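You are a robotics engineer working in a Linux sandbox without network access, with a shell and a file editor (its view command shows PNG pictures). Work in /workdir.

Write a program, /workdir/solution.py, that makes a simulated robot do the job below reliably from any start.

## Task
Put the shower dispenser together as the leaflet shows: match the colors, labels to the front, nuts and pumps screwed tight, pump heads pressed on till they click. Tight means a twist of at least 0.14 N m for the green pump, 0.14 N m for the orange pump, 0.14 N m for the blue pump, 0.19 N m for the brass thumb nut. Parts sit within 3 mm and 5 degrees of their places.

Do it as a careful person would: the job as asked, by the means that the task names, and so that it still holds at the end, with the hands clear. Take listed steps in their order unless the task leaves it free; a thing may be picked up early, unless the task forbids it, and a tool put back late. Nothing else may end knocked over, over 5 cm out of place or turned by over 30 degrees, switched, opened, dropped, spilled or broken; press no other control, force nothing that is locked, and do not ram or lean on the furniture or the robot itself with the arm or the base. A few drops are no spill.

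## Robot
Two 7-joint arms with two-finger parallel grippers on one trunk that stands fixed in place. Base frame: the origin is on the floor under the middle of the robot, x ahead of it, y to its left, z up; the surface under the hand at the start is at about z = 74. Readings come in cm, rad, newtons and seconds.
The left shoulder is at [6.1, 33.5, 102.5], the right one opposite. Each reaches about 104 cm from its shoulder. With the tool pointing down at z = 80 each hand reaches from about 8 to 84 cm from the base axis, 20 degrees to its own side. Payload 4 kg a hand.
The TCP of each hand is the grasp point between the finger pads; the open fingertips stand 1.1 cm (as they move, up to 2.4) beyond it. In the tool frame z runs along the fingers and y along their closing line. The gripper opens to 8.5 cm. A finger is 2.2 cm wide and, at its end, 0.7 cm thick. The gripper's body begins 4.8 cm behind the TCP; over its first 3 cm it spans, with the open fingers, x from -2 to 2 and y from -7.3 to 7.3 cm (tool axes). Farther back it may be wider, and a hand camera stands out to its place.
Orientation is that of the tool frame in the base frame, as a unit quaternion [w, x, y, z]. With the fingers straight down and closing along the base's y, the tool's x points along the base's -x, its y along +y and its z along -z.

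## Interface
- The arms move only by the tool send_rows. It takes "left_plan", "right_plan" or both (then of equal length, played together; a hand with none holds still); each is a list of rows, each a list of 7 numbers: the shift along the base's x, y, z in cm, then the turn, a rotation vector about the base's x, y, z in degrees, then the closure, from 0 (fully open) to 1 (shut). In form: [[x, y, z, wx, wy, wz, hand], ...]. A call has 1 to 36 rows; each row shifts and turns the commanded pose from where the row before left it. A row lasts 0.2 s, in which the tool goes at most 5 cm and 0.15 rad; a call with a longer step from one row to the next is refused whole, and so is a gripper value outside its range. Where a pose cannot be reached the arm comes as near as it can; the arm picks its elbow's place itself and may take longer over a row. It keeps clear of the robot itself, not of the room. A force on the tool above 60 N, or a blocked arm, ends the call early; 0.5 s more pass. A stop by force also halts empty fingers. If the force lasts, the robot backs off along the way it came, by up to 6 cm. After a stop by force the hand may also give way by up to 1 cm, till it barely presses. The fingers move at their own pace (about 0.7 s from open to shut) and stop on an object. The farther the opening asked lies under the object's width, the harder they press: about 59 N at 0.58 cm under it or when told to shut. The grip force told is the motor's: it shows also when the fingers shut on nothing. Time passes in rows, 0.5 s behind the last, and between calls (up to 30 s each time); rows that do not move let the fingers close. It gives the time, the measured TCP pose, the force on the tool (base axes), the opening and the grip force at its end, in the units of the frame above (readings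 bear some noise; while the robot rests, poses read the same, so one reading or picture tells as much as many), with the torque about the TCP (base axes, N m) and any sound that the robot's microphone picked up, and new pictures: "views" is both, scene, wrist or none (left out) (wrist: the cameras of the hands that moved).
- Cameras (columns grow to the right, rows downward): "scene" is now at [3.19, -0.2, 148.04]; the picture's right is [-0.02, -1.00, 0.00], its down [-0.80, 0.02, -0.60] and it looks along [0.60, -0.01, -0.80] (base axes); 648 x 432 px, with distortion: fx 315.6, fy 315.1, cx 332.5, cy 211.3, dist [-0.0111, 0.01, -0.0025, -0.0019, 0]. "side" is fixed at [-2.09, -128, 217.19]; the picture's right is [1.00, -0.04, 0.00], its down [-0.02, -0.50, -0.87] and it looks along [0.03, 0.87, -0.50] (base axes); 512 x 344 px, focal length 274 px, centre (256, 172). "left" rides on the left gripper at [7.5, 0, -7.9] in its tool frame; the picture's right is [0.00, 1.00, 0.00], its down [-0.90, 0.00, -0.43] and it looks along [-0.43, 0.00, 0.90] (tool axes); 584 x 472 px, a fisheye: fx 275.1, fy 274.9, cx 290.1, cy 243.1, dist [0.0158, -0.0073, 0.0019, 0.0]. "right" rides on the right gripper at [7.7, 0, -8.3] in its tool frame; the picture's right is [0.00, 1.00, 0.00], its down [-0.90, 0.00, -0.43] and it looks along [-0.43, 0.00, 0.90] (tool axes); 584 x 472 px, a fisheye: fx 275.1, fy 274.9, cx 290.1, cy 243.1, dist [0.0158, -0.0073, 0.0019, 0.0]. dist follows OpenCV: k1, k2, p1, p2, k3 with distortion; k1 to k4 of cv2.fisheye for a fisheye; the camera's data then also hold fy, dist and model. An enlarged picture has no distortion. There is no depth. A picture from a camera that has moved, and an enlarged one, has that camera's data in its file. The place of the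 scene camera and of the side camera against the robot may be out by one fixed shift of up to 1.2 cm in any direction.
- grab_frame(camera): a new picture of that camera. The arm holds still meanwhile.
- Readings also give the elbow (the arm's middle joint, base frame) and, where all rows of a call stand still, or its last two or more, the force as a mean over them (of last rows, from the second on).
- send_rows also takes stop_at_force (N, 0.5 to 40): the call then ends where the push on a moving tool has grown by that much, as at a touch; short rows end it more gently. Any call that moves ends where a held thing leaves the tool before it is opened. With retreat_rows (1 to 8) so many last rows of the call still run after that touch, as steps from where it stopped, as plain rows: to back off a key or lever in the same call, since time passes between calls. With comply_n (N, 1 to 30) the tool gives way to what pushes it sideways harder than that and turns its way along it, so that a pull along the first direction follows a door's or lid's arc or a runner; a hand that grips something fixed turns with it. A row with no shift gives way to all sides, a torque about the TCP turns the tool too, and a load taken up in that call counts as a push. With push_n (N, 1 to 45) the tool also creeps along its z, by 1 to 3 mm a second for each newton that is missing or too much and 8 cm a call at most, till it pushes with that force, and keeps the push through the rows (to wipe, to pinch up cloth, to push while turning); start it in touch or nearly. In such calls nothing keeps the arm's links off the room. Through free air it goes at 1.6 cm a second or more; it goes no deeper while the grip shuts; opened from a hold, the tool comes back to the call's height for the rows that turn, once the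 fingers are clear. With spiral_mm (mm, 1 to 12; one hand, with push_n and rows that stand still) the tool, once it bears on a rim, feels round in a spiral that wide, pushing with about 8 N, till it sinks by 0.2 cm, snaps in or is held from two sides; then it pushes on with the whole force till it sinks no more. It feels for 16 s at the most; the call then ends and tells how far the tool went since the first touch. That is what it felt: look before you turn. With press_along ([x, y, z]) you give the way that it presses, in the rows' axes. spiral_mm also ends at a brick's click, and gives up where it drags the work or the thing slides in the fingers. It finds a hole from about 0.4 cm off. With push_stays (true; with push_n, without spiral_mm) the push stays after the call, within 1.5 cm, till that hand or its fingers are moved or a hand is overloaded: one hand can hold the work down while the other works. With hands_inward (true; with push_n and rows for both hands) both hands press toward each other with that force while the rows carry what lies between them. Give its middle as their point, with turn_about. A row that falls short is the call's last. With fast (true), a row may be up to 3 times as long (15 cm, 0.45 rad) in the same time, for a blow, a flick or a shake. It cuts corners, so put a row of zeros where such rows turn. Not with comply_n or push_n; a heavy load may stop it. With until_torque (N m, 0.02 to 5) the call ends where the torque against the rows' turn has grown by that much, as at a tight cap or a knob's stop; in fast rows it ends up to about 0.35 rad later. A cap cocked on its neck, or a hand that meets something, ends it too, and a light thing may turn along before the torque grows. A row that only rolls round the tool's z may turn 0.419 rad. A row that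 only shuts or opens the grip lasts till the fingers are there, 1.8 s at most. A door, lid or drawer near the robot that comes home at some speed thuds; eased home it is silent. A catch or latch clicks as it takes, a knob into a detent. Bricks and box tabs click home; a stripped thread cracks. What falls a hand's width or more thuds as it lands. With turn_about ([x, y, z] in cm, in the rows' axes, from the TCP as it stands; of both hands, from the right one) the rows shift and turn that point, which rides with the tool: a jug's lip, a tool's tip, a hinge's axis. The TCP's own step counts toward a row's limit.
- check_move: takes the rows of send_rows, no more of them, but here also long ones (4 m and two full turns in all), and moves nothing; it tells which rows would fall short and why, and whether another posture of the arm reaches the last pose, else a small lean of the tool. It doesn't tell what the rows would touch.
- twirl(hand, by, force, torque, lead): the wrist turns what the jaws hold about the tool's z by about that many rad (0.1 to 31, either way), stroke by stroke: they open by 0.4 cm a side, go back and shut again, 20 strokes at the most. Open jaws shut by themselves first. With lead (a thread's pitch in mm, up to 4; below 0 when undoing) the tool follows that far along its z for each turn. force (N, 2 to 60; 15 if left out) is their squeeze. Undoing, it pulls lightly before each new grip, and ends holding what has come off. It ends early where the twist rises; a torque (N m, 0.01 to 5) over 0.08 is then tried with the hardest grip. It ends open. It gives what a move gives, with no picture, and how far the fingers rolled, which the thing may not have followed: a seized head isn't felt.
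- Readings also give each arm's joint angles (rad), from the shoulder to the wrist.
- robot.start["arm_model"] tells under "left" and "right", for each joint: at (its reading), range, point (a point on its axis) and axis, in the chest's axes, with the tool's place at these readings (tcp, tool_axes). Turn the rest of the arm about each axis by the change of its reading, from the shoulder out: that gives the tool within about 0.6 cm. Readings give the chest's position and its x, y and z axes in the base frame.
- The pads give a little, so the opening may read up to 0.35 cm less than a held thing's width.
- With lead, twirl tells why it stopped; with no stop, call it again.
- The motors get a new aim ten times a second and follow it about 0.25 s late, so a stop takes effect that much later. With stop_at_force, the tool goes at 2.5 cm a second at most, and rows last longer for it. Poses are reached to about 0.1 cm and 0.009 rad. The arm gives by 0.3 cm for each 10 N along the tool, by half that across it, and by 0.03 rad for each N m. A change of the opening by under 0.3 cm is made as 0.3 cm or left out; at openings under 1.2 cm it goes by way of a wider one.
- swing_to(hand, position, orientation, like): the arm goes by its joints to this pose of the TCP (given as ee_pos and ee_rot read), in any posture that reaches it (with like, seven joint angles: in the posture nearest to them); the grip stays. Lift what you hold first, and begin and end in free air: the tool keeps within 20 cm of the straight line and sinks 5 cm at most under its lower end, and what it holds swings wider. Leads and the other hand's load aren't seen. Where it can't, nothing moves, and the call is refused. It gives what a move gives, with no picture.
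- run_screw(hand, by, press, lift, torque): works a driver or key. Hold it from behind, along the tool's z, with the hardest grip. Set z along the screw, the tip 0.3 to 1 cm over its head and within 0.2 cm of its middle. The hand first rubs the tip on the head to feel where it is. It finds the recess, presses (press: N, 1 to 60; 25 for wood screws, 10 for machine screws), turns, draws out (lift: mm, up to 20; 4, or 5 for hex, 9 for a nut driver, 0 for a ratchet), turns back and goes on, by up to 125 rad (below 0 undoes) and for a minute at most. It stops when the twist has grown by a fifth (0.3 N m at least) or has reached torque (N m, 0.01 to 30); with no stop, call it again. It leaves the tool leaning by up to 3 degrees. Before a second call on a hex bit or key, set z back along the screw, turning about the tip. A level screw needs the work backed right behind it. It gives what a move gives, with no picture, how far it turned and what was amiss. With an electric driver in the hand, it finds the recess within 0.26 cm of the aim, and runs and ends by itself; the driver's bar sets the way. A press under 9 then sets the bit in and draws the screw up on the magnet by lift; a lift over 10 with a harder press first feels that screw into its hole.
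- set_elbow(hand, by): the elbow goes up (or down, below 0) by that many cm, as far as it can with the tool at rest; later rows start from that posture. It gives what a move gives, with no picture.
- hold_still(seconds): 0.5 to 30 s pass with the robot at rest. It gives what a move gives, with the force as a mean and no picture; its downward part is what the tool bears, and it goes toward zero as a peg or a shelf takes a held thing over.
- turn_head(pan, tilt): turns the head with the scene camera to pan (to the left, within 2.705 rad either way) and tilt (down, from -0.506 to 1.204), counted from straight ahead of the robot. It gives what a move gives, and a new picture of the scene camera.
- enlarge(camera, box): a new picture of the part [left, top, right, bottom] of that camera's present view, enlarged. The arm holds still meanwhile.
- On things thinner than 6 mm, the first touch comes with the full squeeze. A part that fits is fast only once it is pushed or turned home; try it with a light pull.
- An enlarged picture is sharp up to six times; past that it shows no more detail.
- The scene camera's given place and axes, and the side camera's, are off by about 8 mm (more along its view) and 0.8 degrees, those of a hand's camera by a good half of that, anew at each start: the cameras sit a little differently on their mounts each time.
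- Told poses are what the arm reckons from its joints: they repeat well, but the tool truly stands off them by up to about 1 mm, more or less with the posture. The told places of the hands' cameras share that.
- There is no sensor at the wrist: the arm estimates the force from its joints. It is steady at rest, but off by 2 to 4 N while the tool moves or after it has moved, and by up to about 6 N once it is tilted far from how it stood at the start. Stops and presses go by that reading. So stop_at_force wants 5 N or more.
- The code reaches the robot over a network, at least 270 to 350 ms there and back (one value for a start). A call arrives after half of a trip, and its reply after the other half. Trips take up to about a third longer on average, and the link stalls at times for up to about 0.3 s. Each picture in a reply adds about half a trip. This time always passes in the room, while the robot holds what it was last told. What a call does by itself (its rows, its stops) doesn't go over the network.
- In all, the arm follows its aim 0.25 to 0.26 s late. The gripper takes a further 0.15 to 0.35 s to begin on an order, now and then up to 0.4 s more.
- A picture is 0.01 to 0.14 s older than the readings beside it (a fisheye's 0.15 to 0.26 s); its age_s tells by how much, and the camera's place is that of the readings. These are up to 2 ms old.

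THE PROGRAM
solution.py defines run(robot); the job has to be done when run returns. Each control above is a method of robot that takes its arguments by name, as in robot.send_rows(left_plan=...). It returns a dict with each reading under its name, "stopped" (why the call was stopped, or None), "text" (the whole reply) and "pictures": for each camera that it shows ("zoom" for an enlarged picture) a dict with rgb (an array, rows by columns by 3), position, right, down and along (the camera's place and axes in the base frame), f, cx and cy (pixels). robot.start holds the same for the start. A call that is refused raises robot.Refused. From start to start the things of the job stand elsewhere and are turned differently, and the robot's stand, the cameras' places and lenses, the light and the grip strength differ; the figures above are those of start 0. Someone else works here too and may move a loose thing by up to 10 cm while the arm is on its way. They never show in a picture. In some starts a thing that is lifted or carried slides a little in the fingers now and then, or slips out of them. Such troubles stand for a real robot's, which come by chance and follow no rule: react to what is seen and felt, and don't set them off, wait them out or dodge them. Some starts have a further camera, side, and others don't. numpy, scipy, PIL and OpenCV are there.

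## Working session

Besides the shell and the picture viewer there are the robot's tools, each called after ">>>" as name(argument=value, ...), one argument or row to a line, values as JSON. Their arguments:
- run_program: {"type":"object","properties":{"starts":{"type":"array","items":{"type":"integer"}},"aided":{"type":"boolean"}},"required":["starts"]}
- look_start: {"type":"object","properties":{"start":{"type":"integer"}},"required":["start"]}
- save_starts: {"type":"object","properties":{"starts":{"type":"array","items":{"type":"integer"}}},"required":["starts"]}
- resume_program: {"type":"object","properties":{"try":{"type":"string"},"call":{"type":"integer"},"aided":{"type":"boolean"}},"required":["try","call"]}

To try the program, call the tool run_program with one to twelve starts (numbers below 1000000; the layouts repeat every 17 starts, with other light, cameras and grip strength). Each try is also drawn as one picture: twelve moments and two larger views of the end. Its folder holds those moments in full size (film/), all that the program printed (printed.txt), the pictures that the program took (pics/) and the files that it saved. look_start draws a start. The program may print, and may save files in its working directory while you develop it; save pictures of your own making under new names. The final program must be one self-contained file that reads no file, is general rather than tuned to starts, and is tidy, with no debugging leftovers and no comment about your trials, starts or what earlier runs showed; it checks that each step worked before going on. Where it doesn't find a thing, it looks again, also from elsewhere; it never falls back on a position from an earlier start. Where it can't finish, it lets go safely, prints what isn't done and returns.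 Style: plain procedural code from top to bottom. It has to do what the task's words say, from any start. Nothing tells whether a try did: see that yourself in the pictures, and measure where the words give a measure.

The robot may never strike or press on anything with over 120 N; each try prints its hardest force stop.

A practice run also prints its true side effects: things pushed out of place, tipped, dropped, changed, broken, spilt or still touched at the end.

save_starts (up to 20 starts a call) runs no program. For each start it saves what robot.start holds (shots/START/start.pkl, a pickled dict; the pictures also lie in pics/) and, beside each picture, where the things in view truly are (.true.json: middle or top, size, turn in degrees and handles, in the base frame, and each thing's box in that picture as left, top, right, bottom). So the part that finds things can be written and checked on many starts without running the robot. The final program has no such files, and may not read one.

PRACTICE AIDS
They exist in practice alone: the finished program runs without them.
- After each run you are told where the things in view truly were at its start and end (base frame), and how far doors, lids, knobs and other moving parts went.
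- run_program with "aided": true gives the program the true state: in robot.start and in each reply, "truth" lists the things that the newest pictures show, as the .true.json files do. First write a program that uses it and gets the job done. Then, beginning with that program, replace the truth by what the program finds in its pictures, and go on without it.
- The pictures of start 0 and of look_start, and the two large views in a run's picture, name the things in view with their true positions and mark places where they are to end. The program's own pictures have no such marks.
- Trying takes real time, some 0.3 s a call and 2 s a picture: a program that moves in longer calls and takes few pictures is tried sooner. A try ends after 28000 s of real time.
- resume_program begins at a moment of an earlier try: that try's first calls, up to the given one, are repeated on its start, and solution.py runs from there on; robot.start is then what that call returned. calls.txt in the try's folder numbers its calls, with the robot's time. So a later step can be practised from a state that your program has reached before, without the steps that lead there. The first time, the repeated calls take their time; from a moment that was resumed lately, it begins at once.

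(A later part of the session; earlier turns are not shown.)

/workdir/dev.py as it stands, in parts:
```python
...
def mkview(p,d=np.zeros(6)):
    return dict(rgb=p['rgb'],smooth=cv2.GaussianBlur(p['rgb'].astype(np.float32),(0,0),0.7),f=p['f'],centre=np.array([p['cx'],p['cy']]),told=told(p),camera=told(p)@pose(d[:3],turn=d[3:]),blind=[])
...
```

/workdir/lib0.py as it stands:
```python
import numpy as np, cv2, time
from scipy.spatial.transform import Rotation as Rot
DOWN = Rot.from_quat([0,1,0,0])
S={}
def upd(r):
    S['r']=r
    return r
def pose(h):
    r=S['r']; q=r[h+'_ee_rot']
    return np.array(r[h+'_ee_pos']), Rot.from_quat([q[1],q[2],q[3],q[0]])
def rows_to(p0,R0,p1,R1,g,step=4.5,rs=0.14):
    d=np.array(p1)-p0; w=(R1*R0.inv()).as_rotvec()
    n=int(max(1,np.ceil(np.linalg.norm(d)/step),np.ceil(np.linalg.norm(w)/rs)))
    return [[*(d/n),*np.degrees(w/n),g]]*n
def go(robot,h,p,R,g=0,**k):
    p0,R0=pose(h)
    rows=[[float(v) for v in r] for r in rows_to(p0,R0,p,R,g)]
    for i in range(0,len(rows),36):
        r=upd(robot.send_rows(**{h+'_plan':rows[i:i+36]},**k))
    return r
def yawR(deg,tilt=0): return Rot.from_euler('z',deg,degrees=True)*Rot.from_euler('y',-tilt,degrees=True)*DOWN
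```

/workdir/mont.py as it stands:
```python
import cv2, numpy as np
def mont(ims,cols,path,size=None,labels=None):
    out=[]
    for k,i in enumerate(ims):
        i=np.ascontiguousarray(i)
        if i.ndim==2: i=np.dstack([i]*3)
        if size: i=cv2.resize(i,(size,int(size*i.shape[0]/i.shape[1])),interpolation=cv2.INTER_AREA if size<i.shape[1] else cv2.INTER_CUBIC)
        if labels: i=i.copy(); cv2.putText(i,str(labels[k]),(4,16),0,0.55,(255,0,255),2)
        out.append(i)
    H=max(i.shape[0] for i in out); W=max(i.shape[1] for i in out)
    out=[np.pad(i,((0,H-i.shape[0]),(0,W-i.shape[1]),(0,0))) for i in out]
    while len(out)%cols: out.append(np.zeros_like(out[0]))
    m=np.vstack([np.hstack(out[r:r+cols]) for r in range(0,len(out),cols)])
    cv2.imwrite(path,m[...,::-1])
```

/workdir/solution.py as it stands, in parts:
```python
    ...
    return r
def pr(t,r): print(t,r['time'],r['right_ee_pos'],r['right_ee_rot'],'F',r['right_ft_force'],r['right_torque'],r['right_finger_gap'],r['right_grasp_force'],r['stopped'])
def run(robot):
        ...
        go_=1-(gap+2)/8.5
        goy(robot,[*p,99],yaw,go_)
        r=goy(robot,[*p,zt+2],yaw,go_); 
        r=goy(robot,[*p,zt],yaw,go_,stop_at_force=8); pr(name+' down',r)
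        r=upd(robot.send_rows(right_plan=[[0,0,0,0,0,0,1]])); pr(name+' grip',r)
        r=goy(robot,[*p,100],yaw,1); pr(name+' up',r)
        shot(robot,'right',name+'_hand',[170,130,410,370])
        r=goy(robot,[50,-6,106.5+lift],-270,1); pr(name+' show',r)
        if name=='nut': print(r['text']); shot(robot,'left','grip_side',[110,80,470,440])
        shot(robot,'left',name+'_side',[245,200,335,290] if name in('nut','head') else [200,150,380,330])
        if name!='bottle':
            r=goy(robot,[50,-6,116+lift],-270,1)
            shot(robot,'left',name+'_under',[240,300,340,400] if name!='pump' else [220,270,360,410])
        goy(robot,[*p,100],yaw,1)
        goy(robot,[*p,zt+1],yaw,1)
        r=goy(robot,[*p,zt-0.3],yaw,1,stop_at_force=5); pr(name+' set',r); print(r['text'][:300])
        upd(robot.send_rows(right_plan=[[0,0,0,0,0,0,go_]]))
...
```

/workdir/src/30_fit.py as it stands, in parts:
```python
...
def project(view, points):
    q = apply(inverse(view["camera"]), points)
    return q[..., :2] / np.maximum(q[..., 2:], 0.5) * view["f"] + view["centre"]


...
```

```bash
cd /workdir; grep -v -e '^left_' -e '^right_' -e chest runs/004*/printed.txt; python3 - <<'E'
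import pickle
from mont import mont
L=pickle.load(open('runs/004_start0/log.pkl','rb'))
mont([l['pic']['rgb'] for l in L],4,'pics/t.png',size=440,labels=[l['name'] for l in L])
E
```

```text
time: 15.6
head pan, tilt: [-0.023, 0.922]
a 21.1 [48.96, -13.19, 89.95] [0.0, 1.0, -0.004, -0.001] F [-0.8, 1.9, 0.3] [-0.42, -0.03, -0.07] 8.51 0.0 None
zero 22.1 [48.99, -13.17, 90.03] [-0.001, 1.0, -0.002, 0.0] F [-1.3, 2.2, -0.1] [-0.46, -0.13, -0.04] 8.51 0.0 None
zero 23.1 [48.99, -13.17, 90.02] [-0.001, 1.0, -0.002, 0.0] F [-1.3, 2.3, -0.1] [-0.48, -0.14, -0.05] 8.51 0.1 None
corr 24.2 [48.97, -13.04, 89.9] [-0.001, 1.0, 0.003, 0.0] F [-0.3, 0.8, -0.1] [-0.22, -0.02, 0.0] 8.51 0.2 None
corr 25.2 [48.94, -13.06, 90.05] [0.003, 1.0, -0.002, 0.0] F [0.5, 1.3, 1.5] [-0.32, 0.17, 0.0] 8.51 0.0 None
corr 26.2 [49.02, -13.09, 90.04] [-0.001, 1.0, -0.002, 0.0] F [-0.2, 0.6, 0.3] [-0.24, 0.02, 0.02] 8.51 0.0 None
corr 27.3 [49.04, -13.1, 89.97] [-0.001, 1.0, 0.003, 0.0] F [0.5, 0.8, 0.2] [-0.25, 0.11, 0.05] 8.51 0.2 None
step0.05 28.3 [49.03, -12.97, 90.05] [-0.001, 1.0, 0.003, 0.0] F [1.5, 0.0, -0.4] [-0.09, 0.23, 0.0] 8.51 0.1 None
step0.05 29.4 [49.04, -12.98, 90.05] [-0.001, 1.0, 0.003, 0.0] F [1.5, 0.4, -0.4] [-0.15, 0.22, 0.01] 8.51 0.1 None
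step0.05 30.4 [49.16, -12.86, 90.14] [-0.001, 1.0, 0.003, 0.0] F [0.6, -0.3, -0.4] [-0.04, 0.07, 0.03] 8.51 0.0 None
step-0.05 31.4 [49.16, -12.88, 90.14] [-0.001, 1.0, 0.003, 0.0] F [0.5, -0.3, -0.2] [-0.03, 0.05, 0.03] 8.51 0.1 None
step-0.05 32.5 [49.03, -13.01, 90.05] [-0.001, 1.0, 0.003, 0.0] F [-0.3, 0.9, 0.0] [-0.24, -0.06, 0.01] 8.51 0.0 None
step-0.05 33.5 [49.03, -13.0, 90.05] [-0.001, 1.0, 0.003, 0.0] F [0.0, 1.0, -0.1] [-0.26, -0.02, 0.0] 8.51 0.0 None
step0.2 34.6 [49.25, -12.82, 90.24] [-0.001, 1.0, 0.003, 0.001] F [-0.5, 2.1, 1.5] [-0.46, -0.14, 0.08] 8.51 0.0 None
step-0.2 35.6 [49.07, -13.05, 90.03] [-0.001, 1.0, 0.003, 0.0] F [0.1, 2.6, 1.2] [-0.53, 0.07, 0.05] 8.51 0.0 None
hold 37.5 [49.05, -13.02, 89.98] [-0.001, 1.0, 0.003, 0.0] F [-0.1, 2.6, 1.8] [-0.51, 0.07, 0.09] 8.51 0.0 None
nut down 42.5 [49.01, -13.02, 76.72] [-0.001, 1.0, -0.002, 0.001] F [0.2, 3.2, 0.8] [-0.43, 0.09, -0.15] 4.52 0.1 None
nut grip 44.4 [49.03, -13.01, 76.77] [-0.002, 1.0, -0.002, 0.001] F [0.1, 3.4, 1.3] [-0.46, 0.07, -0.15] 2.59 58.4 None
nut up 47.1 [49.11, -13.14, 99.88] [-0.002, 1.0, -0.002, 0.001] F [0.9, 1.5, -0.2] [-0.33, 0.13, -0.13] 2.59 58.5 None
nut show 51.7 [49.87, -5.99, 106.65] [0.0, 0.71, -0.704, -0.001] F [1.5, 2.6, -0.2] [-0.42, 0.24, -0.16] 2.59 59.3 None
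time: 51.7
right joints allow a turn about the tool's z of: [1.047, -5.76]
head pan, tilt: [-0.023, 0.922]
nut set 61.6 [49.16, -13.08, 76.8] [-0.003, 1.0, 0.001, 0.0] F [-0.7, 2.2, 0.6] [-0.33, -0.16, -0.08] 2.59 58.6 stopped in row 1 (right hand): the force on the tool changed by as much as was asked; the commanded pose now lies on the row's line, as far along as the tool got
time: 61.6
head down 72.1 [48.72, -30.13, 76.78] [-0.002, 0.999, 0.034, 0.002] F [0.0, 1.3, 1.6] [-0.17, 0.14, -0.06] 4.48 0.1 None
head grip 74.3 [48.72, -30.13, 76.81] [-0.002, 0.999, 0.034, 0.002] F [0.4, 1.3, 1.8] [-0.17, 0.19, -0.06] 2.36 59.0 None
head up 77.0 [48.65, -30.11, 99.85] [0.001, 0.999, 0.034, 0.0] F [-1.2, 3.0, 0.7] [-0.61, -0.15, -0.18] 2.36 58.4 None
head show 81.5 [49.96, -6.03, 106.43] [0.0, 0.709, -0.705, 0.001] F [-1.4, 0.6, 0.4] [-0.21, -0.21, -0.12] 2.36 58.5 None
head set 91.7 [48.69, -30.05, 76.8] [0.0, 0.999, 0.036, 0.003] F [-0.7, 1.3, 1.4] [-0.37, -0.04, -0.22] 2.36 58.3 stopped in row 1 (right hand): the force on the tool changed by as much as was asked; the commanded pose now lies on the row's line, as far along as the tool got
time: 91.7
pump down 101.2 [68.05, -32.36, 87.44] [-0.001, 1.0, -0.02, 0.003] F [1.0, 1.9, 1.5] [-0.4, 0.15, -0.21] 5.24 0.1 stopped in row 1 (right hand): the force on the tool changed by as much as was asked; the commanded pose now lies on the row's line, as far along as the tool got
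pump grip 103.1 [68.02, -32.28, 87.59] [-0.003, 1.0, -0.02, 0.003] F [0.6, 2.0, 3.5] [-0.24, 0.08, -0.29] 3.2 58.7 None
pump up 104.7 [67.94, -32.38, 99.88] [0.002, 1.0, -0.015, -0.001] F [0.2, 2.0, -0.1] [-0.49, 0.0, -0.18] 3.2 58.4 None
pump show 108.5 [50.0, -5.99, 109.47] [-0.003, -0.707, 0.708, 0.001] F [0.8, 1.1, 0.0] [-0.38, 0.11, -0.19] 3.2 58.7 None
pump set 117.2 [67.99, -32.29, 87.59] [0.003, 1.0, -0.018, 0.002] F [-0.9, 2.7, 0.4] [-0.49, -0.15, -0.09] 3.2 59.0 stopped in row 1 (right hand): the force on the tool changed by as much as was asked; the commanded pose now lies on the row's line, as far along as the tool got
time: 117.2
bottle down 129.7 [48.01, -0.98, 83.57] [-0.001, 0.9, -0.436, -0.002] F [0.5, 0.7, 1.3] [-0.21, 0.14, -0.12] 6.88 0.0 None
bottle grip 131.8 [48.01, -0.97, 83.62] [-0.001, 0.9, -0.436, -0.002] F [0.5, 0.9, 1.3] [-0.25, 0.13, -0.12] 4.81 57.4 None
bottle up 133.7 [48.09, -1.0, 100.01] [0.003, 0.898, -0.44, 0.002] F [1.0, 1.3, -1.9] [-0.36, 0.08, 0.1] 4.81 57.6 None
bottle show 136.0 [49.99, -5.98, 110.48] [-0.004, 0.709, -0.705, 0.001] F [0.9, 1.9, -0.4] [-0.37, 0.23, -0.14] 4.81 58.2 None
bottle set 141.9 [48.07, -1.0, 83.62] [0.001, 0.898, -0.439, 0.0] F [0.3, 2.2, 2.1] [-0.4, 0.02, -0.04] 4.81 57.8 stopped in row 1 (right hand): the force on the tool changed by as much as was asked; the commanded pose now lies on the row's line, as far along as the tool got
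time: 141.9
```

View /workdir/pics/t.png

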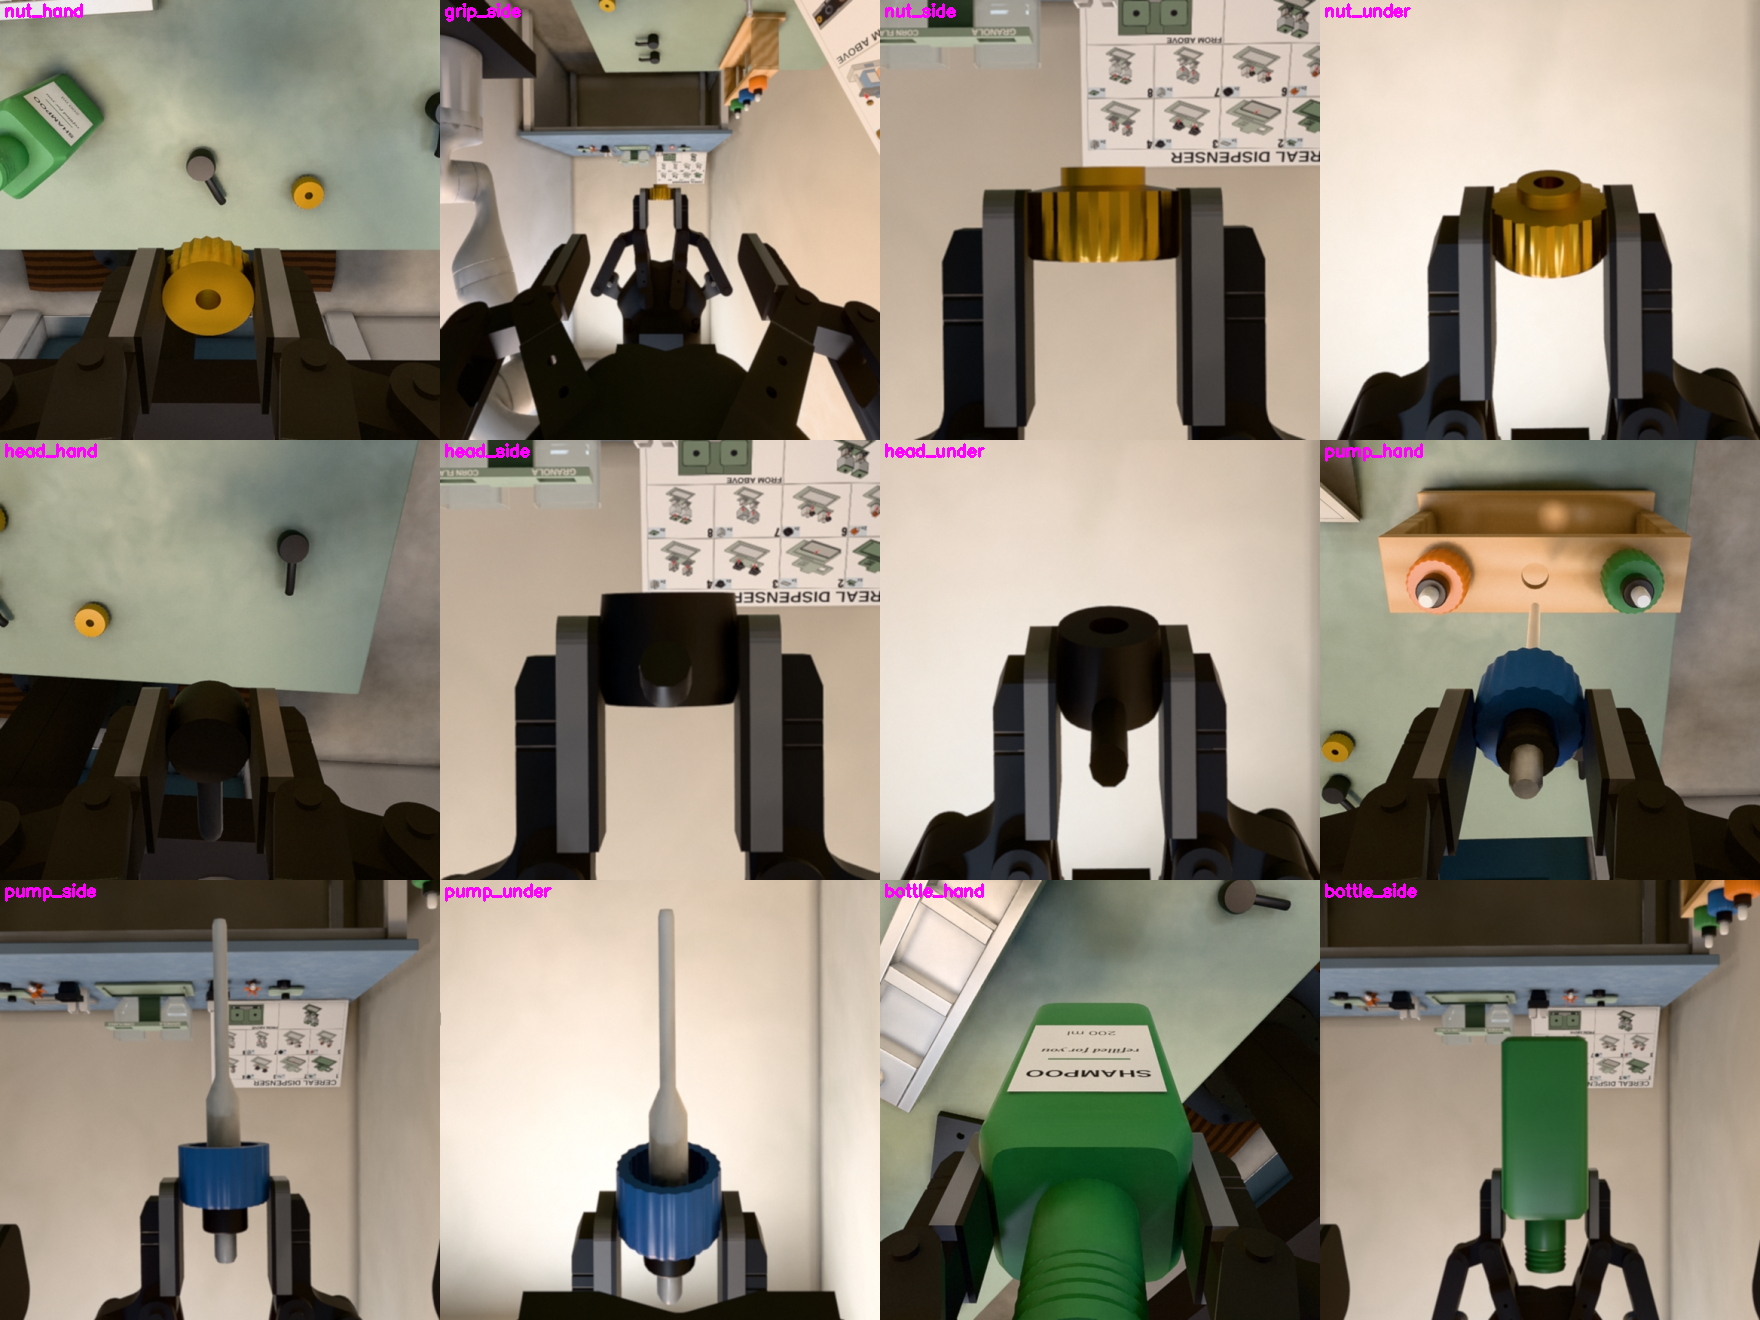

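```bash
cd /workdir; cp runs/004_start0/log.pkl log004.pkl; cat > m3.py <<'E'
from dev import *
L={l['name']:l for l in pickle.load(open('log004.pkl','rb'))}
def side(n,w,z0,z1,s):
    v=mkview(L[n]['pic']); tcp=np.array(L[n]['state']['right_ee_pos'])
    u,zz=np.meshgrid(np.arange(int(w*s))/s-w/2,z1-np.arange(int((z1-z0)*s))/s)
    X=np.stack([tcp[0]+u,np.full_like(u,tcp[1]),tcp[2]+zz],-1)
    im=cv2.remap(v['rgb'],project(v,X).astype(np.float32),None,cv2.INTER_CUBIC)
    im=(255*(im/255.)**0.6).astype(np.uint8)
    st=1 if s>40 else 2
    for x in np.arange(-int(w/2),int(w/2)+1,st):
        X=int(round((x+w/2)*s)); cv2.line(im,(X,0),(X,im.shape[0]),(255,0,0),1) if 0 else cv2.line(im,(X,0),(X,10),(255,0,0),1); cv2.putText(im,'%d'%x,(X-5,22),0,0.4,(255,0,0))
    for y in np.arange(np.ceil(z0),z1,st):
        Y=int(round((z1-y)*s)); cv2.line(im,(0,Y),(10,Y),(255,0,0),1); cv2.putText(im,'%d'%y,(12,Y+4),0,0.4,(255,0,0))
    print(n,v['camera'][:3,3]-tcp)
    return im
a=np.vstack([side('nut_side',5,-3.5,0.5,100),side('head_side',5,-3.5,0.5,100)])
mont([np.hstack([a,side('pump_side',5,-13,3,50),side('bottle_side',8,-11,5,50),side('grip_side',20,-4,28,25)])],1,'pics/t.png')
E
python3 m3.py
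```

```text
nut_side [ 0.29 20.21 -2.05]
head_side [ 0.2  20.25 -1.84]
pump_side [ 0.15 20.22 -4.88]
bottle_side [ 0.14 34.2  -5.83]
grip_side [ 0.29 20.21 -2.05]
```

View /workdir/pics/t.png

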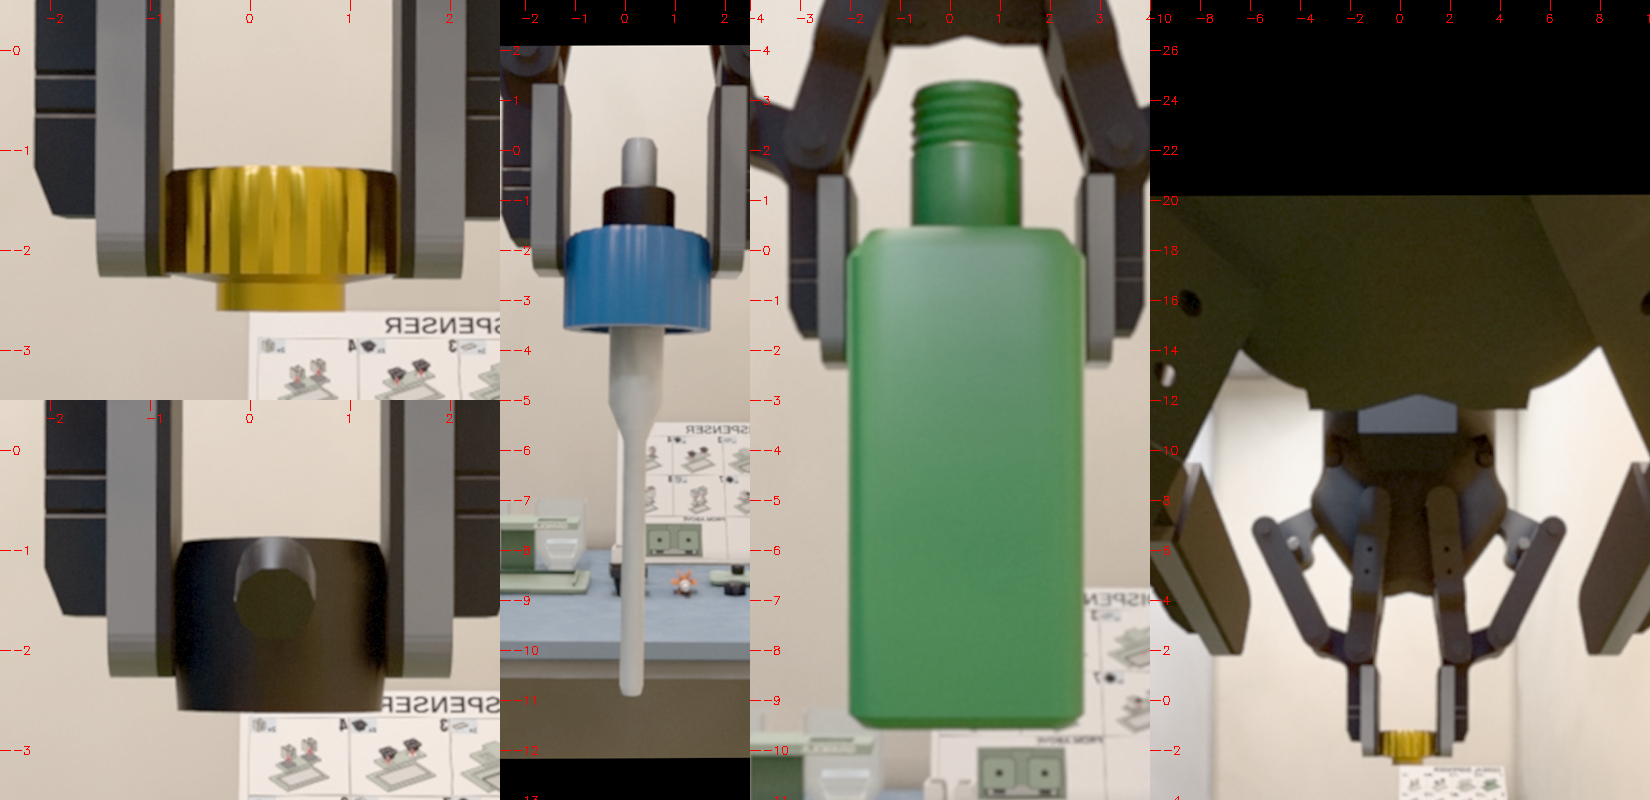

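```bash
cd /workdir; cat lib0.py > solution.py; cat >> solution.py <<'E'
import pickle
LOG=[]
def shot(robot,h,name,box):
    t=time.time()
    r=robot.enlarge(camera=h,box=box)
    LOG.append(dict(name=name,hand=h,pic=r['pictures']['zoom'],state={k:v for k,v in S['r'].items() if k not in('pictures','text')}))
    print('pic',name,round(time.time()-t,1))
def plan(h,p,yaw,n):
    p0,y0=S[h]; S[h]=(np.array(p,float),yaw)
    return [[*map(float,(np.array(p)-p0)/n),0,0,(yaw-y0)/n,0]]*n
def both(robot,l,r):
    n=int(max(np.ceil(max(np.linalg.norm(np.array(t[0])-S[h][0])/4.8,abs(t[1]-S[h][1])/8.4)) for h,t in (('left',l),('right',r))))
    t=time.time()
    q=upd(robot.send_rows(left_plan=plan('left',*l,n),right_plan=plan('right',*r,n)))
    print('move',n,round(time.time()-t,1),q['time'],q['left_ee_pos'],q['right_ee_pos'],q['left_joint angles'],q['right_joint angles'],q['stopped'])
def run(robot):
    print('start',time.time())
    upd(robot.start)
    for h in ('left','right'): S[h]=(pose(h)[0],0)
    W=[130,30,450,350]; G=[120,250,460,460]
    both(robot,([48,28,108],15),([48,-24,108],-15))
    for h in ('left','right'): shot(robot,h,h[0]+'1',W); shot(robot,h,h[0]+'g',G)
    both(robot,([60,34,108],-10+270),([60,-8,108],-170))
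    for h in ('left','right'): shot(robot,h,h[0]+'2',W)
    both(robot,([55,38,108],180),([50,0,108],-40))
    shot(robot,'right','r3',W)
    pickle.dump(LOG,open('log.pkl','wb'))
    print('end',time.time())
E
```

```text
(no output)
```

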